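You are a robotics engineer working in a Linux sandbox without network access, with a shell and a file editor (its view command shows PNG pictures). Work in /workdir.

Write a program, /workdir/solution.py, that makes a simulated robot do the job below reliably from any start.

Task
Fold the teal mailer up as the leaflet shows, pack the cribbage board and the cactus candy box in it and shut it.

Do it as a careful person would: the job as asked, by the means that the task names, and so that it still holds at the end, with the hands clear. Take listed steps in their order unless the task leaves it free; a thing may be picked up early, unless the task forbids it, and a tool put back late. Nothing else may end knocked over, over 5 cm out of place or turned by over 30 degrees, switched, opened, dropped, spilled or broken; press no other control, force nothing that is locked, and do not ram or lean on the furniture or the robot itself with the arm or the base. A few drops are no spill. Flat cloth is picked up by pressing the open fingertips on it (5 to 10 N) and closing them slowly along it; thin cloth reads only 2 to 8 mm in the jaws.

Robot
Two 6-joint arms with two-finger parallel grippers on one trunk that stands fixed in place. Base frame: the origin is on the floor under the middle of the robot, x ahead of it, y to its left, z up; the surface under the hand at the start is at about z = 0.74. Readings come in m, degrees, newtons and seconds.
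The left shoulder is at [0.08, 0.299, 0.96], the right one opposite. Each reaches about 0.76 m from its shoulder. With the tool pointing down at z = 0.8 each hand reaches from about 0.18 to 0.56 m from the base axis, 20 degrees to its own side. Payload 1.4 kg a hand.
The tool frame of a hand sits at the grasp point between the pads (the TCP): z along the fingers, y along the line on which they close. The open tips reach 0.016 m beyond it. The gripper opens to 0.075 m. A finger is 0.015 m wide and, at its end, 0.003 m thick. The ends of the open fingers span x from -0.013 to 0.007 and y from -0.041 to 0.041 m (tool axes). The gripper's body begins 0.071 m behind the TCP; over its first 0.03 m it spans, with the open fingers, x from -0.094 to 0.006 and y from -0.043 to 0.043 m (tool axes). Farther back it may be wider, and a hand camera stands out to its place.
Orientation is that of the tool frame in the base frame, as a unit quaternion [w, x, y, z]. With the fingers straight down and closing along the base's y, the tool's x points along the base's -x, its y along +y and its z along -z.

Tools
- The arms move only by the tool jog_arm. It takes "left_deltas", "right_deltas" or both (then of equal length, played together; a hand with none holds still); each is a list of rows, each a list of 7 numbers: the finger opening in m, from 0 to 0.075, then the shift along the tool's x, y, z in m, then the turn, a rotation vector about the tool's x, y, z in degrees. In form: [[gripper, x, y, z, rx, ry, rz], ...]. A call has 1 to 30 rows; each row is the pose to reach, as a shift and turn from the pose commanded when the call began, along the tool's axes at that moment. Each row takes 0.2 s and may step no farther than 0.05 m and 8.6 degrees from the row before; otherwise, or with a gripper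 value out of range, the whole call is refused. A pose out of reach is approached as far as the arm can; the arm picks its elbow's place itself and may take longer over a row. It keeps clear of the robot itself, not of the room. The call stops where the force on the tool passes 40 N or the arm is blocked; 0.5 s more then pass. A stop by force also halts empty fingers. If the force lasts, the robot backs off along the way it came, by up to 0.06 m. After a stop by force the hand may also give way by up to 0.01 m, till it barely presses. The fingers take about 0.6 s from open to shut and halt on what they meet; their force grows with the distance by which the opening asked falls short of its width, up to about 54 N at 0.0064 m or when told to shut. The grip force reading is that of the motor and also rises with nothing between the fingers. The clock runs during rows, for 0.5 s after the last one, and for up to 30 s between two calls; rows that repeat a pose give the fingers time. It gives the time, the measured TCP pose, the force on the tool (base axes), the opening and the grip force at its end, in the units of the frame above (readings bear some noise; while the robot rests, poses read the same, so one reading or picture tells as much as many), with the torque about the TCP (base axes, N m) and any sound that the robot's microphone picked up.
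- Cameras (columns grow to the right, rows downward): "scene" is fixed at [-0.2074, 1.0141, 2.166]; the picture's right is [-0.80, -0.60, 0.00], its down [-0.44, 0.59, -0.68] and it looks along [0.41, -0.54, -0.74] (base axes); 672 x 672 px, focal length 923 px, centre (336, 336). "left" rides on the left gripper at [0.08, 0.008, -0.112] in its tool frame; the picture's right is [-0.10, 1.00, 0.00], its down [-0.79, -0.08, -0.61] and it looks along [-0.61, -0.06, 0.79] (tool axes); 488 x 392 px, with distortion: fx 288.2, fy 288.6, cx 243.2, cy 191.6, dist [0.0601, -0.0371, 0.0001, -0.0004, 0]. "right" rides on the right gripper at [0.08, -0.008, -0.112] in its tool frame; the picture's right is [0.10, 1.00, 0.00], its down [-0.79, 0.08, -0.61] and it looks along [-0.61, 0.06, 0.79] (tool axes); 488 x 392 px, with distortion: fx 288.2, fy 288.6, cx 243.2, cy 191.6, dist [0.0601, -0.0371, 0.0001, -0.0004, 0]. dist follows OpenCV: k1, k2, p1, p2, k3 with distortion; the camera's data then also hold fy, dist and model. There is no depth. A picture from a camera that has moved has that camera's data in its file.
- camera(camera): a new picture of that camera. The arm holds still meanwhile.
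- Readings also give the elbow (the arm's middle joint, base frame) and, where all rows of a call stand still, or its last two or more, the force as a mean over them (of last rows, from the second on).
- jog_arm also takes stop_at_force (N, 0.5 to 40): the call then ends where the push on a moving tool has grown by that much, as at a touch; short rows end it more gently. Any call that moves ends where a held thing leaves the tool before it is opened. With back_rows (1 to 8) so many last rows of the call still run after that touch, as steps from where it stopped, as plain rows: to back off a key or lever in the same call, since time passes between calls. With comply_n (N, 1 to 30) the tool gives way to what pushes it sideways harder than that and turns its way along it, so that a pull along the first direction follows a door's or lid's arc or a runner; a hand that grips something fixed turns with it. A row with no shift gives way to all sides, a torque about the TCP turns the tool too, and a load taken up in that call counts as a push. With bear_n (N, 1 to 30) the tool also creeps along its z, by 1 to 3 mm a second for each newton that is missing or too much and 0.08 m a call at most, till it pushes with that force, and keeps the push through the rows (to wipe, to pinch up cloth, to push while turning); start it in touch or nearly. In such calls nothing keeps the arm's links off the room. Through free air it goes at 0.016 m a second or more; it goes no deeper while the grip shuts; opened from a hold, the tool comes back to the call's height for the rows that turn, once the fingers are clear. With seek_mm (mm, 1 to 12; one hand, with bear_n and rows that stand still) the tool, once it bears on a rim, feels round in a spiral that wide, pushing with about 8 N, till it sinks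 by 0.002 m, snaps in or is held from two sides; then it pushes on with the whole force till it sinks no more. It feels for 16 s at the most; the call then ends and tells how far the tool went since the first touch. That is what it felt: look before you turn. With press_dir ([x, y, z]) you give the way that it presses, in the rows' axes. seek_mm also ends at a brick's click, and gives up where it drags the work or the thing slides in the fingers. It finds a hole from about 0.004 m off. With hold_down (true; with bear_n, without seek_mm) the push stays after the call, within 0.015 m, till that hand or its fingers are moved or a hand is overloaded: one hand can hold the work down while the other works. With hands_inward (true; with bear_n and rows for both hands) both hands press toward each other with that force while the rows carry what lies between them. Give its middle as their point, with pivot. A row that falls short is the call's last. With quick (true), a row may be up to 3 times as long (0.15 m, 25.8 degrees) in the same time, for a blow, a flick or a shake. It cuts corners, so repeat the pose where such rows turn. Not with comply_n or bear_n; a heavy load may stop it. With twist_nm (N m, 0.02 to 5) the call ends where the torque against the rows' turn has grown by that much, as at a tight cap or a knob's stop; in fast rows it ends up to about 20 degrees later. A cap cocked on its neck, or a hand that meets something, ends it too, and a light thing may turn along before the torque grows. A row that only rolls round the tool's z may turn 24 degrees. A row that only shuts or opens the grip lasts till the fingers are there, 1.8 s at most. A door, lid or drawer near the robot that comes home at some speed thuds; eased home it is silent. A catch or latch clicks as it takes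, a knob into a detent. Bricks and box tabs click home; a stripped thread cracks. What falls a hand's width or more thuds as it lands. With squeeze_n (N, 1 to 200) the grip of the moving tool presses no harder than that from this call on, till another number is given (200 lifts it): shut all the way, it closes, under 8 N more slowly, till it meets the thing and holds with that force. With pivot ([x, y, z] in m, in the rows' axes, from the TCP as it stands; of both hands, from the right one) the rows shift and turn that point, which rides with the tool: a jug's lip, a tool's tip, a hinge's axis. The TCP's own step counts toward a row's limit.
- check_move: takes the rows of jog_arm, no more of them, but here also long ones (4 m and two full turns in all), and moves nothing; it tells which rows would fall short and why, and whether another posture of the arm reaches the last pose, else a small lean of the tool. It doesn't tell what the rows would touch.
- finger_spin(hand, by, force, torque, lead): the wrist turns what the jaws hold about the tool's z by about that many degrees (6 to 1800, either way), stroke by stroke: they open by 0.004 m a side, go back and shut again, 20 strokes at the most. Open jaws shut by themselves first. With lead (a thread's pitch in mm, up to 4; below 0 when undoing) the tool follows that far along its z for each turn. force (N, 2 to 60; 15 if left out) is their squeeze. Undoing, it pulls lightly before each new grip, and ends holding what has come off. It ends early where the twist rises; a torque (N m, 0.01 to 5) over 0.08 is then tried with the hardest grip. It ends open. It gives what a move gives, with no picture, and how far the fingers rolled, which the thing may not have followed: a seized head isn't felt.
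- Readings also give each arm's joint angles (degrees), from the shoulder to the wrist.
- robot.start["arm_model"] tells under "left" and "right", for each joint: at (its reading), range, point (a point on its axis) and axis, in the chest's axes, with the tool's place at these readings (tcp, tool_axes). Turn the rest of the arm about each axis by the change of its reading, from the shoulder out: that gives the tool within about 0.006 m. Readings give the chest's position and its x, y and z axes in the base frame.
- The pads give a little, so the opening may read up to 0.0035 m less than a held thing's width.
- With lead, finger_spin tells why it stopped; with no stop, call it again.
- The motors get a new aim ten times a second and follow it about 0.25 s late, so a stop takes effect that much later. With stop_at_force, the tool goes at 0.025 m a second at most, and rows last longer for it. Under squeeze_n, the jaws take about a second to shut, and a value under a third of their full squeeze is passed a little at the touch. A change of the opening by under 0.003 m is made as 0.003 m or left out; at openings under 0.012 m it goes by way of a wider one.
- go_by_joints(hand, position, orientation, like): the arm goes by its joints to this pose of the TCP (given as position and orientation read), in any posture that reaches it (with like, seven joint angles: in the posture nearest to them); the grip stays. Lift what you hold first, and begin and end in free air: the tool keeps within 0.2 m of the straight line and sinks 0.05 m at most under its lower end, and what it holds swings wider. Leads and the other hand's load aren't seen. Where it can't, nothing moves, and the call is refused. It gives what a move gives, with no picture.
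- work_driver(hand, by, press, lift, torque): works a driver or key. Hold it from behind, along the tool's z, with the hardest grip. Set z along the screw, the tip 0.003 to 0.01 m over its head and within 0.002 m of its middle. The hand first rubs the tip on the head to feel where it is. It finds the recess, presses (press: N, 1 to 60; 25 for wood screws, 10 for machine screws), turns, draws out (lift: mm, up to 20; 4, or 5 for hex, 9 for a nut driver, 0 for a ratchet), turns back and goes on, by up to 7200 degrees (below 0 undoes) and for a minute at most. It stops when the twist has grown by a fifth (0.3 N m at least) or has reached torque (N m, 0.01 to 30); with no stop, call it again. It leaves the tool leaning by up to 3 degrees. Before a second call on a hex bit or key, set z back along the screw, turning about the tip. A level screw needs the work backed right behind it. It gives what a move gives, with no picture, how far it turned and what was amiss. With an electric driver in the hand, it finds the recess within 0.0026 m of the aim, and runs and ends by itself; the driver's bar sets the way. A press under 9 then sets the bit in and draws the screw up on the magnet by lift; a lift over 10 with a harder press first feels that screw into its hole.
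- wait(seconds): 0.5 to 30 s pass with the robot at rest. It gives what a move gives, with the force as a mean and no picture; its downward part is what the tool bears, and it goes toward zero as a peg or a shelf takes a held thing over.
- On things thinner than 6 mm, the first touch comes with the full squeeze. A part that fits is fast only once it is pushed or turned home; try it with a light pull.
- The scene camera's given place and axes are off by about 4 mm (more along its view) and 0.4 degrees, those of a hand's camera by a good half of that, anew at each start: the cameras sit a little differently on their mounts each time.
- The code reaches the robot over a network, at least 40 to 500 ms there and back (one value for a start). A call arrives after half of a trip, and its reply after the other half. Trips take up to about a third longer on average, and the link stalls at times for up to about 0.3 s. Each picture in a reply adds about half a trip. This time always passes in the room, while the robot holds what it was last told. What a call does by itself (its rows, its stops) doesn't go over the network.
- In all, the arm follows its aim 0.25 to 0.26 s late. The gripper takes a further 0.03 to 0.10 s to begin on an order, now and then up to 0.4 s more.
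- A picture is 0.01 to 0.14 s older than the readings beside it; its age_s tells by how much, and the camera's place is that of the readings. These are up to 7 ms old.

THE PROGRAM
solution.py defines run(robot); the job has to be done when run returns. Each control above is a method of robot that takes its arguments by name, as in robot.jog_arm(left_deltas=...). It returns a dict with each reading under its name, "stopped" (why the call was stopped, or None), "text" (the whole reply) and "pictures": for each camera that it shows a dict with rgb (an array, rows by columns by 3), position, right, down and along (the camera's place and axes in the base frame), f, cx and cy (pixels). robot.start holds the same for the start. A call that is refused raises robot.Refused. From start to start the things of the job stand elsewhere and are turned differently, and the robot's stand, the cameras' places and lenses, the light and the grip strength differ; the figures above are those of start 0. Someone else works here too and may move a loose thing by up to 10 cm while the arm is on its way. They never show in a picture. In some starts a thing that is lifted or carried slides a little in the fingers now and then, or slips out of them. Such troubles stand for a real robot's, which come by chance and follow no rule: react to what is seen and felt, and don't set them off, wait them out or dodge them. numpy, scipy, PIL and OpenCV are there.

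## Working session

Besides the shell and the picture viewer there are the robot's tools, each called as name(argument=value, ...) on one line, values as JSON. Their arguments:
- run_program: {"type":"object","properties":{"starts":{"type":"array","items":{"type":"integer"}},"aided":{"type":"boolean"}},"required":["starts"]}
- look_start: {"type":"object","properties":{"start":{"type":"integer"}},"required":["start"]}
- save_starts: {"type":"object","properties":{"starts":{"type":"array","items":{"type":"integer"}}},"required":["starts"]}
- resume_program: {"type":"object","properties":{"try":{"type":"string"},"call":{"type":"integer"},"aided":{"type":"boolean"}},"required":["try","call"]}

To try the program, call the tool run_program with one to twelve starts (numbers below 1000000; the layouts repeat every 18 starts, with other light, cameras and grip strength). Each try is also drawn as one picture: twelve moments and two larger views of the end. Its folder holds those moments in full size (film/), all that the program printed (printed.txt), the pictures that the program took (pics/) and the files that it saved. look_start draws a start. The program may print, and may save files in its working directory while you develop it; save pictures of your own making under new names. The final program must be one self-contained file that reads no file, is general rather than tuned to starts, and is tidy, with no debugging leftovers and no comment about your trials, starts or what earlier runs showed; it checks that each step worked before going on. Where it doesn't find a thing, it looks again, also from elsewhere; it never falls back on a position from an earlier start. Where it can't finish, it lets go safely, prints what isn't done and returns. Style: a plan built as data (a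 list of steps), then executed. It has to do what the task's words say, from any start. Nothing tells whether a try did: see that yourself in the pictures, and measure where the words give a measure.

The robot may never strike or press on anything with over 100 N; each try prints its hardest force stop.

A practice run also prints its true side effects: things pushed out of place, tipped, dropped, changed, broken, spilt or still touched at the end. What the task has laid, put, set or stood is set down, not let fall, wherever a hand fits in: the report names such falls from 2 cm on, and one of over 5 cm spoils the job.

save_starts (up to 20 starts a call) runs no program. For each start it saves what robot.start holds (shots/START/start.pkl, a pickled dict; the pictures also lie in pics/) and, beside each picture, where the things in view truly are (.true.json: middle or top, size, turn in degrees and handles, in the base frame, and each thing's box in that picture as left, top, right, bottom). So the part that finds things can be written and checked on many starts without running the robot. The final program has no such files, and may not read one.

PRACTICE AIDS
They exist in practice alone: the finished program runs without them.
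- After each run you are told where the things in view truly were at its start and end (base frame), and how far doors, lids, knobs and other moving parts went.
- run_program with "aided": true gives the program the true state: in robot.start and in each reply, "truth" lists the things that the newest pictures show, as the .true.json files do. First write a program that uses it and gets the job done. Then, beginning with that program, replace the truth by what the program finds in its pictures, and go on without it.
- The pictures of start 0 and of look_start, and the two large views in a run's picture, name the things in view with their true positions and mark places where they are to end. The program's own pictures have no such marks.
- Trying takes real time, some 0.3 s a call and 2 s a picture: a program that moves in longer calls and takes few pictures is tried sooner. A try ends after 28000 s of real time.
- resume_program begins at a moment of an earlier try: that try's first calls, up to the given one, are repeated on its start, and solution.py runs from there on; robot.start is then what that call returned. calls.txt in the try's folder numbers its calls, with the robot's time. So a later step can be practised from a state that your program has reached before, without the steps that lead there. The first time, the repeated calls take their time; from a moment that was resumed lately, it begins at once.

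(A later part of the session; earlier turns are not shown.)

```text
truly, at the end (base frame, m): teal mailer left wall top middle [0.359, 0.135, 0.804], turned to 93.6 degrees (shut 90.0, open 0.0); teal mailer left outer wall middle [0.359, 0.138, 0.773], turned to 89.6 degrees (shut 90.0, open 0.0); teal mailer left inner wall middle [0.359, 0.131, 0.773], turned to 85.7 degrees (shut 90.0, open 0.0); teal mailer left lid wing middle [0.36, 0.126, 0.779], turned to 91.3 degrees (shut 90.0, open 0.0); teal mailer lid middle [0.357, 0.05, 0.802], turned to 91.4 degrees (shut 90.0, open 0.0); teal mailer front wall middle [0.304, 0.051, 0.773], turned to 89.2 degrees (shut 90.0, open 0.0); teal mailer tuck flap middle [0.307, 0.051, 0.772], turned to 88.2 degrees (shut 90.0, open 0.0); teal mailer right wall top middle [0.354, -0.036, 0.804], turned to 90.5 degrees (shut 90.0, open 0.0); teal mailer right outer wall middle [0.354, -0.039, 0.773], turned to 89.6 degrees (shut 90.0, open 0.0); teal mailer right inner wall middle [0.354, -0.032, 0.774], turned to 88.8 degrees (shut 90.0, open 0.0); teal mailer right lid wing middle [0.356, -0.028, 0.779], turned to 89.7 degrees (shut 90.0, open 0.0); teal mailer back wall middle [0.407, 0.048, 0.773], turned to 91.2 degrees (shut 90.0, open 0.0); mailer leaflet middle [0.668, -0.452, 0.873], turned -90.0 degrees
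truly, parts that move: teal mailer left inner wall turns from 90 (shut) to 0 (open) degrees: 0 at the start, -0.1 to 109.9 on the way, 85.7 at the end; teal mailer left wall top turns from 90 (shut) to 0 (open) degrees: 0 at the start, -0.1 to 99.5 on the way, 93.6 at the end; teal mailer left outer wall turns from 90 (shut) to 0 (open) degrees: -0 at the start, -0 to 90.4 on the way, 89.6 at the end; teal mailer right front ear turns from 90 (shut) to 0 (open) degrees: -0 at the start, -10.3 to 159.6 on the way, 89.4 at the end; teal mailer left back ear turns from 90 (shut) to 0 (open) degrees: 0 at the start, -3.6 to 153.4 on the way, 89.5 at the end; teal mailer left front ear turns from 90 (shut) to 0 (open) degrees: -0 at the start, -10.3 to 153 on the way, 89.4 at the end; teal mailer left lid wing turns from 90 (shut) to 0 (open) degrees: -0 at the start, -0.1 to 154.4 on the way, 91.3 at the end; teal mailer back wall turns from 90 (shut) to 0 (open) degrees: 0 at the start, 0 to 137.6 on the way, 91.2 at the end
find the mailer and the items
put the cribbage board aside
slide the blank into place
lift the front wall
lift the front wall
lift the front wall
lift the front wall
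lift the front wall
raise the front wall
make the front wall stay up
raise the back wall
make the back wall stay up
fold the right back ear in
fold the right front ear in
roll the right side wall over
press the right tab home
fold the left back ear in
fold the left front ear in
roll the left side wall over
press the left tab home
pack the cribbage board
pack the candy box
fold the lid's left wing in
fold the lid's right wing in
bend the tuck flap
shut the lid
the mailer is packed and shut

start 226: the program ran to its end; ended at 1155 s after 923 calls; force stops 0; side effects: none; picture: runs/152_start226/film.png
truly, at the start (base frame, m): teal mailer middle [0.47, 0.033, 0.741], turned 47.0 degrees; cribbage board middle [0.316, 0.357, 0.748], turned -155.0 degrees; teal mailer inside top [0.467, 0.036, 0.743], turned 47.0 degrees; cactus candy box middle [0.323, -0.207, 0.749], turned 82.0 degrees; teal mailer right lid wing middle [0.417, 0.218, 0.741], turned to 0.0 degrees (shut 90.0, open 0.0); teal mailer lid middle [0.349, 0.145, 0.741], turned to -0.0 degrees (shut 90.0, open 0.0); teal mailer tuck flap middle [0.292, 0.197, 0.741], turned to -0.0 degrees (shut 90.0, open 0.0); teal mailer right back ear middle [0.483, 0.168, 0.741], turned to 0.0 degrees (shut 90.0, open 0.0); teal mailer left inner wall middle [0.342, -0.105, 0.741], turned to -0.0 degrees (shut 90.0, open 0.0); teal mailer back wall middle [0.408, 0.09, 0.741], turned to -0.0 degrees (shut 90.0, open 0.0); teal mailer left wall top middle [0.365, -0.081, 0.741], turned to -0.0 degrees (shut 90.0, open 0.0); teal mailer left back ear middle [0.337, 0.01, 0.741], turned to 0.0 degrees (shut 90.0, open 0.0); teal mailer left outer wall middle [0.388, -0.055, 0.741], turned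 to -0.0 degrees (shut 90.0, open 0.0); teal mailer left lid wing middle [0.281, 0.071, 0.741], turned to 0.0 degrees (shut 90.0, open 0.0); teal mailer right outer wall middle [0.551, 0.122, 0.741], turned to -0.0 degrees (shut 90.0, open 0.0); teal mailer right wall top middle [0.575, 0.147, 0.741], turned to -0.0 degrees (shut 90.0, open 0.0)
truly, at the end (base frame, m): teal mailer left wall top middle [0.366, 0.137, 0.804], turned to 93.2 degrees (shut 90.0, open 0.0); teal mailer left outer wall middle [0.366, 0.141, 0.773], turned to 89.6 degrees (shut 90.0, open 0.0); teal mailer left lid wing middle [0.367, 0.129, 0.779], turned to 89.6 degrees (shut 90.0, open 0.0); teal mailer left inner wall middle [0.366, 0.133, 0.773], turned to 86.1 degrees (shut 90.0, open 0.0); teal mailer lid middle [0.365, 0.052, 0.802], turned to 91.4 degrees (shut 90.0, open 0.0); mailer leaflet middle [0.579, -0.329, 0.873], turned -84.0 degrees; teal mailer front wall middle [0.313, 0.053, 0.773], turned to 89.2 degrees (shut 90.0, open 0.0); teal mailer tuck flap middle [0.316, 0.053, 0.772], turned to 88.1 degrees (shut 90.0, open 0.0); teal mailer right wall top middle [0.364, -0.033, 0.805], turned to 90.2 degrees (shut 90.0, open 0.0); teal mailer right outer wall middle [0.364, -0.036, 0.773], turned to 89.6 degrees (shut 90.0, open 0.0); teal mailer back wall middle [0.416, 0.051, 0.773], turned to 91.2 degrees (shut 90.0, open 0.0); teal mailer right inner wall middle [0.364, -0.029, 0.774], turned to 89.1 degrees (shut 90.0, open 0.0); teal mailer right lid wing middle [0.365, -0.025, 0.779], turned to 89.1 degrees (shut 90.0, open 0.0)
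truly, parts that move: teal mailer right lid wing turns from 90 (shut) to 0 (open) degrees: 0 at the start, 0 to 150.1 on the way, 89.1 at the end; teal mailer lid turns from 90 (shut) to 0 (open) degrees: -0 at the start, -4 to 91.5 on the way, 91.4 at the end; teal mailer tuck flap turns from 90 (shut) to 0 (open) degrees: -0 at the start, -0 to 132.9 on the way, 88.1 at the end; teal mailer right back ear turns from 90 (shut) to 0 (open) degrees: 0 at the start, -4.2 to 150.9 on the way, 89.4 at the end; teal mailer left inner wall turns from 90 (shut) to 0 (open) degrees: -0 at the start, -0.1 to 99.5 on the way, 86.1 at the end; teal mailer back wall turns from 90 (shut) to 0 (open) degrees: -0 at the start, -0 to 137.6 on the way, 91.2 at the end; teal mailer left wall top turns from 90 (shut) to 0 (open) degrees: -0 at the start, -0 to 99.3 on the way, 93.2 at the end; teal mailer left back ear turns from 90 (shut) to 0 (open) degrees: 0 at the start, -4.8 to 154.2 on the way, 89.5 at the end
find the mailer and the items
put the cribbage board aside
put the candy box aside
slide the blank into place
slide the blank into place
slide the blank into place
lift the front wall
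lift the front wall
lift the front wall
lift the front wall
raise the front wall
make the front wall stay up
raise the back wall
make the back wall stay up
fold the right back ear in
fold the right front ear in
roll the right side wall over
press the right tab home
fold the left back ear in
fold the left front ear in
roll the left side wall over
press the left tab home
pack the cribbage board
pack the candy box
fold the lid's left wing in
fold the lid's right wing in
bend the tuck flap
shut the lid
the mailer is packed and shut

start 227: the program ran to its end; ended at 1410 s after 1033 calls; force stops 0; side effects: none; picture: runs/152_start227/film.png
truly, at the start (base frame, m): teal mailer middle [0.408, 0.015, 0.741], turned -99.0 degrees; cribbage board middle [0.529, 0.264, 0.748], turned 51.0 degrees; teal mailer inside top [0.412, 0.014, 0.743], turned -99.0 degrees; cactus candy box middle [0.23, -0.162, 0.749], turned 91.0 degrees; teal mailer right front ear middle [0.31, -0.079, 0.741], turned to -0.0 degrees (shut 90.0, open 0.0); teal mailer right outer wall middle [0.389, -0.104, 0.741], turned to -0.0 degrees (shut 90.0, open 0.0); teal mailer right wall top middle [0.383, -0.138, 0.741], turned to -0.0 degrees (shut 90.0, open 0.0); teal mailer right inner wall middle [0.378, -0.172, 0.741], turned to -0.0 degrees (shut 90.0, open 0.0); teal mailer front wall middle [0.326, 0.028, 0.741], turned to 0.0 degrees (shut 90.0, open 0.0); teal mailer right back ear middle [0.471, -0.104, 0.741], turned to 0.0 degrees (shut 90.0, open 0.0); teal mailer left front ear middle [0.344, 0.134, 0.741], turned to -0.0 degrees (shut 90.0, open 0.0); teal mailer back wall middle [0.49, 0.002, 0.741], turned to -0.0 degrees (shut 90.0, open 0.0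); teal mailer left outer wall middle [0.427, 0.133, 0.741], turned to -0.0 degrees (shut 90.0, open 0.0); teal mailer right lid wing middle [0.554, -0.11, 0.741], turned to 0.0 degrees (shut 90.0, open 0.0); teal mailer left wall top middle [0.432, 0.168, 0.741], turned to -0.0 degrees (shut 90.0, open 0.0); teal mailer left inner wall middle [0.438, 0.201, 0.741], turned to -0.0 degrees (shut 90.0, open 0.0)
truly, at the end (base frame, m): teal mailer middle [0.352, 0.053, 0.741], turned -91.0 degrees; teal mailer left wall top middle [0.354, 0.138, 0.804], turned to 94.0 degrees (shut 90.0, open 0.0); teal mailer left outer wall middle [0.354, 0.142, 0.773], turned to 89.6 degrees (shut 90.0, open 0.0); teal mailer left lid wing middle [0.355, 0.13, 0.779], turned to 90.2 degrees (shut 90.0, open 0.0); teal mailer left inner wall middle [0.354, 0.134, 0.773], turned to 85.4 degrees (shut 90.0, open 0.0); teal mailer lid middle [0.352, 0.053, 0.802], turned to 91.3 degrees (shut 90.0, open 0.0); teal mailer front wall middle [0.3, 0.054, 0.773], turned to 89.2 degrees (shut 90.0, open 0.0); teal mailer tuck flap middle [0.303, 0.054, 0.772], turned to 88.3 degrees (shut 90.0, open 0.0); teal mailer right wall top middle [0.35, -0.032, 0.804], turned to 93.1 degrees (shut 90.0, open 0.0); teal mailer right outer wall middle [0.35, -0.035, 0.773], turned to 89.6 degrees (shut 90.0, open 0.0); teal mailer right inner wall middle [0.35, -0.028, 0.773], turned to 86.3 degrees (shut 90.0, open 0.0); teal mailer right lid wing middle [0.352, -0.024, 0.779], turned to 90.3 degrees (shut 90.0, open 0.0); teal mailer back wall middle [0.403, 0.052, 0.773], turned to 91.2 degrees (shut 90.0, open 0.0); mailer leaflet middle [0.589, -0.425, 0.873], turned -90.0 degrees
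truly, parts that move: teal mailer right front ear turns from 90 (shut) to 0 (open) degrees: -0 at the start, -10.6 to 151.6 on the way, 89.5 at the end; teal mailer right outer wall turns from 90 (shut) to 0 (open) degrees: -0 at the start, -0 to 90.5 on the way, 89.6 at the end; teal mailer right wall top turns from 90 (shut) to 0 (open) degrees: -0 at the start, -0 to 94.8 on the way, 93.1 at the end; teal mailer right inner wall turns from 90 (shut) to 0 (open) degrees: -0 at the start, -0.1 to 109.4 on the way, 86.3 at the end; teal mailer front wall turns from 90 (shut) to 0 (open) degrees: 0 at the start, 0 to 141.6 on the way, 89.2 at the end; teal mailer right back ear turns from 90 (shut) to 0 (open) degrees: 0 at the start, -6 to 151.2 on the way, 89.4 at the end; teal mailer left front ear turns from 90 (shut) to 0 (open) degrees: -0 at the start, -10.6 to 148.7 on the way, 89.4 at the end; teal mailer back wall turns from 90 (shut) to 0 (open) degrees: -0 at the start, -0 to 138.8 on the way, 91.2 at the end
find the mailer and the items
put the cribbage board aside
  a move was stopped: stopped in row 4 (left hand): the held thing left the tool; the commanded pose is now the measured one
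  the cribbage board is not in the hand
  the left hand cannot reach
  the left hand cannot reach
put the cribbage board aside
put the candy box aside
  the arm would meet the robot's body
put the candy box aside
  the arm would meet the robot's body
put the candy box aside
slide the blank into place
slide the blank into place
lift the front wall
lift the front wall
lift the front wall
lift the front wall
raise the front wall
make the front wall stay up
raise the back wall
make the back wall stay up
fold the right back ear in
fold the right front ear in
fold the right front ear in
roll the right side wall over
press the right tab home
fold the left back ear in
fold the left front ear in
roll the left side wall over
press the left tab home
pack the cribbage board
pack the candy box
  a move was stopped: stopped in row 7 (right hand): the held thing left the tool; the commanded pose is now the measured one
  the candy box is not in the hand
pack the candy box
fold the lid's left wing in
fold the lid's right wing in
bend the tuck flap
shut the lid
the mailer is packed and shut

start 228: the program ran to its end; ended at 368 s after 398 calls; force stops 1, the hardest at 40 N; side effects: none; picture: runs/152_start228/film.png
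truly, at the start (base frame, m): teal mailer middle [0.39, 0.114, 0.741], turned -82.0 degrees; cribbage board middle [0.516, 0.422, 0.748], turned -146.0 degrees; teal mailer inside top [0.394, 0.115, 0.743], turned -82.0 degrees; cactus candy box middle [0.325, -0.238, 0.749], turned 148.0 degrees; teal mailer right front ear middle [0.324, -0.003, 0.741], turned to -0.0 degrees (shut 90.0, open 0.0); teal mailer right inner wall middle [0.415, -0.073, 0.741], turned to -0.0 degrees (shut 90.0, open 0.0); teal mailer right wall top middle [0.411, -0.039, 0.741], turned to -0.0 degrees (shut 90.0, open 0.0); teal mailer right outer wall middle [0.406, -0.005, 0.741], turned to -0.0 degrees (shut 90.0, open 0.0); teal mailer front wall middle [0.308, 0.103, 0.741], turned to 0.0 degrees (shut 90.0, open 0.0); teal mailer right back ear middle [0.485, 0.018, 0.741], turned to 0.0 degrees (shut 90.0, open 0.0); teal mailer back wall middle [0.473, 0.125, 0.741], turned to -0.0 degrees (shut 90.0, open 0.0); teal mailer right lid wing middle [0.566, 0.036, 0.741], turned to 0.0 degrees (shut 90.0, open 0.0); teal mailer left inner wall middle [0.366, 0.301, 0.741], turned to -0.0 degrees (shut 90.0, open 0.0); teal mailer left front ear middle [0.295, 0.21, 0.741], turned to -0.0 degrees (shut 90.0, open 0.0); teal mailer left wall top middle [0.37, 0.268, 0.741], turned to -0.0 degrees (shut 90.0, open 0.0); teal mailer lid middle [0.553, 0.136, 0.741], turned to -0.0 degrees (shut 90.0, open 0.0)
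truly, at the end (base frame, m): teal mailer middle [0.347, 0.015, 0.741], turned -90.0 degrees; cribbage board middle [0.516, 0.422, 0.748], turned -146.0 degrees; teal mailer inside top [0.351, 0.015, 0.743], turned -90.0 degrees; cactus candy box middle [0.33, -0.417, 0.749], turned 150.0 degrees; teal mailer left inner wall middle [0.348, 0.203, 0.742], turned to -0.0 degrees (shut 90.0, open 0.0); teal mailer left wall top middle [0.348, 0.17, 0.742], turned to -0.1 degrees (shut 90.0, open 0.0); teal mailer left front ear middle [0.293, 0.122, 0.771], turned to -1.2 degrees (shut 90.0, open 0.0); teal mailer right inner wall middle [0.347, -0.174, 0.744], turned to 0.8 degrees (shut 90.0, open 0.0); teal mailer left outer wall middle [0.348, 0.135, 0.742], turned to 0.1 degrees (shut 90.0, open 0.0); teal mailer right wall top middle [0.347, -0.14, 0.742], turned to 1.2 degrees (shut 90.0, open 0.0); teal mailer right front ear middle [0.292, -0.093, 0.771], turned to -1.3 degrees (shut 90.0, open 0.0); teal mailer left back ear middle [0.42, 0.122, 0.764], turned to 0.3 degrees (shut 90.0, open 0.0); teal mailer left lid wing middle [0.475, 0.114, 0.825], turned to 1.3 degrees (shut 90.0, open 0.0); teal mailer right outer wall middle [0.347, -0.105, 0.742], turned to 0.5 degrees (shut 90.0, open 0.0); teal mailer right back ear middle [0.419, -0.093, 0.764], turned to 1.3 degrees (shut 90.0, open 0.0); teal mailer right lid wing middle [0.474, -0.086, 0.825], turned to 1.1 degrees (shut 90.0, open 0.0)
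truly, parts that move: teal mailer right front ear turns from 90 (shut) to 0 (open) degrees: -0 at the start, -11.8 to -0 on the way, -1.3 at the end; teal mailer right inner wall turns from 90 (shut) to 0 (open) degrees: -0 at the start, -0.1 to 0.8 on the way, 0.8 at the end; teal mailer right wall top turns from 90 (shut) to 0 (open) degrees: -0 at the start, -0.1 to 5.5 on the way, 1.2 at the end; teal mailer right outer wall turns from 90 (shut) to 0 (open) degrees: -0 at the start, -0 to 3 on the way, 0.5 at the end; teal mailer front wall turns from 90 (shut) to 0 (open) degrees: 0 at the start, 0 to 142.1 on the way, 84.7 at the end; teal mailer right back ear turns from 90 (shut) to 0 (open) degrees: 0 at the start, 0 to 1.4 on the way, 1.3 at the end; teal mailer back wall turns from 90 (shut) to 0 (open) degrees: -0 at the start, -0.2 to 96.6 on the way, 47.4 at the end; teal mailer right lid wing turns from 90 (shut) to 0 (open) degrees: 0 at the start, 0 to 1.1 on the way, 1.1 at the end
find the mailer and the items
put the candy box aside
slide the blank into place
lift the front wall
lift the front wall
lift the front wall
lift the front wall
lift the front wall
  a move was stopped: stopped in row 2 (left hand): the force on the tool passed its limit at 40 N (the readings are from after the stop); the commanded pose is now the measured one
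lift the front wall
raise the front wall
make the front wall stay up
raise the back wall
make the back wall stay up
  the left hand cannot reach
make the back wall stay up
  the left hand cannot reach
make the back wall stay up
  the left hand cannot reach
make the back wall stay up
  the left hand cannot reach
make the back wall stay up
  the left hand cannot reach
not done: make the back wall stay up; fold the right back ear in; fold the right front ear in; roll the right side wall over; work the right tab into its slot; press the right tab home; fold the left back ear in; fold the left front ear in; roll the left side wall over; work the left tab into its slot; press the left tab home; pack the cribbage board; pack the candy box; fold the lid's left wing in; fold the lid's right wing in; bend the tuck flap; shut the lid

start 229: the program ran to its end; ended at 1253 s after 1148 calls; force stops 1, the hardest at 40 N; side effects: none; picture: runs/152_start229/film.png
truly, at the start (base frame, m): teal mailer middle [0.426, -0.079, 0.741], turned -61.0 degrees; cribbage board middle [0.692, 0.246, 0.748], turned -132.0 degrees; cactus candy box middle [0.417, -0.363, 0.749], turned 53.0 degrees; teal mailer right front ear middle [0.407, -0.213, 0.741], turned to -0.0 degrees (shut 90.0, open 0.0); teal mailer left inner wall middle [0.335, 0.086, 0.741], turned to -0.0 degrees (shut 90.0, open 0.0); teal mailer right inner wall middle [0.518, -0.245, 0.741], turned to -0.0 degrees (shut 90.0, open 0.0)
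truly, at the end (base frame, m): teal mailer middle [0.278, 0.117, 0.741], turned -93.0 degrees; teal mailer inside top [0.282, 0.117, 0.743], turned -93.0 degrees; cactus candy box middle [0.277, 0.149, 0.769], turned 86.0 degrees; teal mailer left lid wing middle [0.284, 0.194, 0.83], turned to 89.7 degrees (shut 90.0, open 0.0); teal mailer left wall top middle [0.282, 0.203, 0.804], turned to 90.7 degrees (shut 90.0, open 0.0); teal mailer left outer wall middle [0.282, 0.206, 0.773], turned to 89.6 degrees (shut 90.0, open 0.0); teal mailer tuck flap middle [0.244, 0.119, 0.87], turned to 83.8 degrees (shut 90.0, open 0.0); teal mailer lid middle [0.298, 0.116, 0.844], turned to 35.7 degrees (shut 90.0, open 0.0); teal mailer back wall middle [0.329, 0.115, 0.773], turned to 91.2 degrees (shut 90.0, open 0.0); teal mailer front wall middle [0.226, 0.12, 0.773], turned to 89.7 degrees (shut 90.0, open 0.0); mailer leaflet middle [0.669, -0.336, 0.873], turned -92.0 degrees
truly, parts that move: teal mailer right front ear turns from 90 (shut) to 0 (open) degrees: -0 at the start, -6.5 to 157.5 on the way, 89.4 at the end; teal mailer left inner wall turns from 90 (shut) to 0 (open) degrees: -0 at the start, -0.1 to 109 on the way, 88.2 at the end; teal mailer right inner wall turns from 90 (shut) to 0 (open) degrees: -0 at the start, -0.1 to 109.8 on the way, 91.8 at the end; teal mailer left wall top turns from 90 (shut) to 0 (open) degrees: -0 at the start, -0.1 to 99.3 on the way, 90.7 at the end; teal mailer left back ear turns from 90 (shut) to 0 (open) degrees: 0 at the start, -5.1 to 151.4 on the way, 89.5 at the end; teal mailer left outer wall turns from 90 (shut) to 0 (open) degrees: -0 at the start, -0 to 90.4 on the way, 89.6 at the end; teal mailer left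 lid wing turns from 90 (shut) to 0 (open) degrees: 0 at the start, -0.4 to 154.1 on the way, 89.7 at the end; teal mailer left front ear turns from 90 (shut) to 0 (open) degrees: -0 at the start, -6.5 to 154.2 on the way, 89.4 at the end
find the mailer and the items
put the cribbage board aside
put the cribbage board aside
put the candy box aside
slide the blank into place
slide the blank into place
lift the front wall
lift the front wall
lift the front wall
lift the front wall
raise the front wall
make the front wall stay up
raise the back wall
make the back wall stay up
fold the right back ear in
fold the right front ear in
roll the right side wall over
press the right tab home
fold the left back ear in
fold the left front ear in
roll the left side wall over
press the left tab home
  a move was stopped: stopped in row 1 (left hand): the force on the tool passed its limit at 40 N (the readings are from after the stop); the commanded pose is now the measured one
press the left tab home
pack the cribbage board
pack the candy box
fold the lid's left wing in
fold the lid's right wing in
bend the tuck flap
  the hand has missed the tuck flap
bend the tuck flap
shut the lid
shut the lid
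shut the lid
shut the lid
  the arm would meet the robot's body
shut the lid
  the arm would meet the robot's body
not done: shut the lid
```

```bash
cd /workdir; ls runs | tail -15; cat runs/152_start228/printed.txt | tail -40; echo ------; cat runs/152_start229/printed.txt | tail -40
```

```text
149_start134
150_start152
151_start116
152_start218
152_start219
152_start220
152_start221
152_start222
152_start223
152_start224
152_start225
152_start226
152_start227
152_start228
152_start229
find the mailer and the items
put the candy box aside
slide the blank into place
lift the front wall
lift the front wall
lift the front wall
lift the front wall
lift the front wall
  a move was stopped: stopped in row 2 (left hand): the force on the tool passed its limit at 40 N (the readings are from after the stop); the commanded pose is now the measured one
lift the front wall
raise the front wall
make the front wall stay up
raise the back wall
make the back wall stay up
  the left hand cannot reach
make the back wall stay up
  the left hand cannot reach
make the back wall stay up
  the left hand cannot reach
make the back wall stay up
  the left hand cannot reach
make the back wall stay up
  the left hand cannot reach
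not done: make the back wall stay up; fold the right back ear in; fold the right front ear in; roll the right side wall over; work the right tab into its slot; press the right tab home; fold the left back ear in; fold the left front ear in; roll the left side wall over; work the left tab into its slot; press the left tab home; pack the cribbage board; pack the candy box; fold the lid's left wing in; fold the lid's right wing in; bend the tuck flap; shut the lid
------
find the mailer and the items
put the cribbage board aside
put the cribbage board aside
put the candy box aside
slide the blank into place
slide the blank into place
lift the front wall
lift the front wall
lift the front wall
lift the front wall
raise the front wall
make the front wall stay up
raise the back wall
make the back wall stay up
fold the right back ear in
fold the right front ear in
roll the right side wall over
press the right tab home
fold the left back ear in
fold the left front ear in
roll the left side wall over
press the left tab home
  a move was stopped: stopped in row 1 (left hand): the force on the tool passed its limit at 40 N (the readings are from after the stop); the commanded pose is now the measured one
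press the left tab home
pack the cribbage board
pack the candy box
fold the lid's left wing in
fold the lid's right wing in
bend the tuck flap
  the hand has missed the tuck flap
bend the tuck flap
shut the lid
shut the lid
shut the lid
shut the lid
  the arm would meet the robot's body
shut the lid
  the arm would meet the robot's body
not done: shut the lid
```

```bash
cd /workdir; wc -l src/p*.py; cat src/p5.py
```

```text
   316 src/p1.py
   335 src/p2.py
   603 src/p3.py
  1015 src/p4.py
   127 src/p5.py
  2396 total


# ------------------------------------------------------------------------------------------------------------- the plan

Step = namedtuple('Step', 'name action test tries', defaults=[5])


def stands(crease, angle, slack=0):
    """The test that a crease has got to an angle and has since not sunk below it by more than `slack`."""
    def test(job):
        if job.angles[crease] >= angle:
            job.done.add((crease, angle))
        return (crease, angle) in job.done and job.angles[crease] >= angle - slack

    return test


def item_step(words, name, action, test):
    return Step(words.format(name), lambda job: action(job, job.items[name]), lambda job: test(job, job.items[name]),
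                12)


def side_step(words, side, action, test):
    return Step(words, lambda job: action(job, side), lambda job: test(job, side), 6)


def side_steps(side, name):
    def ear(wall):
        folded = stands(f'{name} {wall} ear', 76, 8)
        return Step(f'fold the {name} {wall} ear in', lambda job: fold_ear(job, side, wall),
                    lambda job: is_rolled(job, side) or folded(job))

    return [ear('back'), ear('front'), side_step(f'roll the {name} side wall over', side, roll_side, is_rolled),
            side_step(f'work the {name} tab into its slot', side, seat_tab, is_seated),
            side_step(f'press the {name} tab home', side, press_tab, is_pressed)]


ITEMS = 'cribbage board', 'candy box'
PLAN = [
    Step('find the mailer and the items', survey, lambda job: 'survey' in job.done, 2),
    *(item_step('put the {} aside', name, put_aside, is_aside) for name in ITEMS),
    Step('slide the blank into place', slide_blank, is_in_place, 16),
    Step('lift the front wall', pinch_front_wall, stands('front', 40), 30),
    Step('raise the front wall', raise_front_wall, stands('front', 52)),
    Step('make the front wall stay up', set_front_wall, stands('front', 72, 14)),
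    Step('raise the back wall', raise_back_wall, stands('back', 38)),
    Step('make the back wall stay up', set_back_wall, stands('back', 70, 14)),
    *side_steps(1, 'right'),
    *side_steps(-1, 'left'),
    *(item_step('pack the {}', name, pack, lambda job, item: item.packed) for name in ITEMS),
    Step("fold the lid's left wing in", lambda job: fold_wing(job, -1), stands('left wing', 80)),
    Step("fold the lid's right wing in", lambda job: fold_wing(job, 1), stands('right wing', 80)),
    Step('bend the tuck flap', crease_flap, stands('flap', 45)),
    Step('shut the lid', shut_lid, stands('lid', 84)),
]


def put_back(hand):
    """Takes the item in a hand back to where it lay, unless it has not left that place."""
    item, grasp = hand.load
    if apart(hand.at(), item.pose @ grasp)[0] > 15:
        check_held(hand, item)
        hand.travel(shift(35 * Z) @ grasp, base=item.pose)
        set_down(hand, item.pose)
    hand.load = None


def clear_hands(job):
    """Sets down what the hands hold, lets go of the mailer and takes the hands away."""
    for hand in sorted(job.hands.values(), key=lambda hand: bool(hand.grip)):
        hand.go(hand.at(), force=NO_FORCE, torque=NO_FORCE, base=ROOM, learn=False)
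        if hand.load:
            put_back(hand)
        if hand.grip:
            let_go(hand)
        elif hand.at()[2, 3] < TABLE + 150:
            hand.go(gap=max(hand.gap, min(hand.opening + 25, 75) * (hand.opening > 1)), hold=2)
            hand.go(drawn_back(hand.goal(), 70), speed=15)
    for hand in job.hands.values():
        rest(hand)


def recover(job):
    """Clears the hands and finds out how the mailer is now."""
    clear_hands(job)
    job.estimate.move_box(10, 5)
    unsure = [crease for crease in CREASES if crease in job.estimate.unsure and crease not in job.estimate.fixed]
    job.inspect((job.left, job.right, None),
                *({crease: (later if k else first, 14) for k, crease in enumerate(unsure)}
                  for first in (0, 30, 60, 90) for later in (0, 45, 90)[:len(unsure) + 1]))


def work(job):
    """Always does the first step whose result is missing. Returns the steps that are left when one keeps failing.

    Every third try at a step begins with a new hold on the mailer.
    """
    tries = dict.fromkeys(PLAN, 0)
    while step := next((step for step in PLAN if not step.test(job)), None):
        if tries[step] == step.tries:
            break
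        tries[step] += 1
        print(step.name)
        job.estimate.unsure = ()
        try:
            if tries[step] % 3 == 0 and (job.left.grip or job.right.grip):
                clear_hands(job)
            step.action(job)
        except Trouble as trouble:
            print(f'  {trouble}')
            attempt(recover, job)
    return PLAN[PLAN.index(step):] if step else []


def attempt(action, job):
    for _ in range(3):
        try:
            return action(job)
        except Trouble as trouble:
            print(f'  {trouble}')


def run(robot):
    job = Job(robot)
    left = work(job)
    attempt(clear_hands, job)
    print('not done: ' + '; '.join(step.name for step in left) if left else 'the mailer is packed and shut')
```

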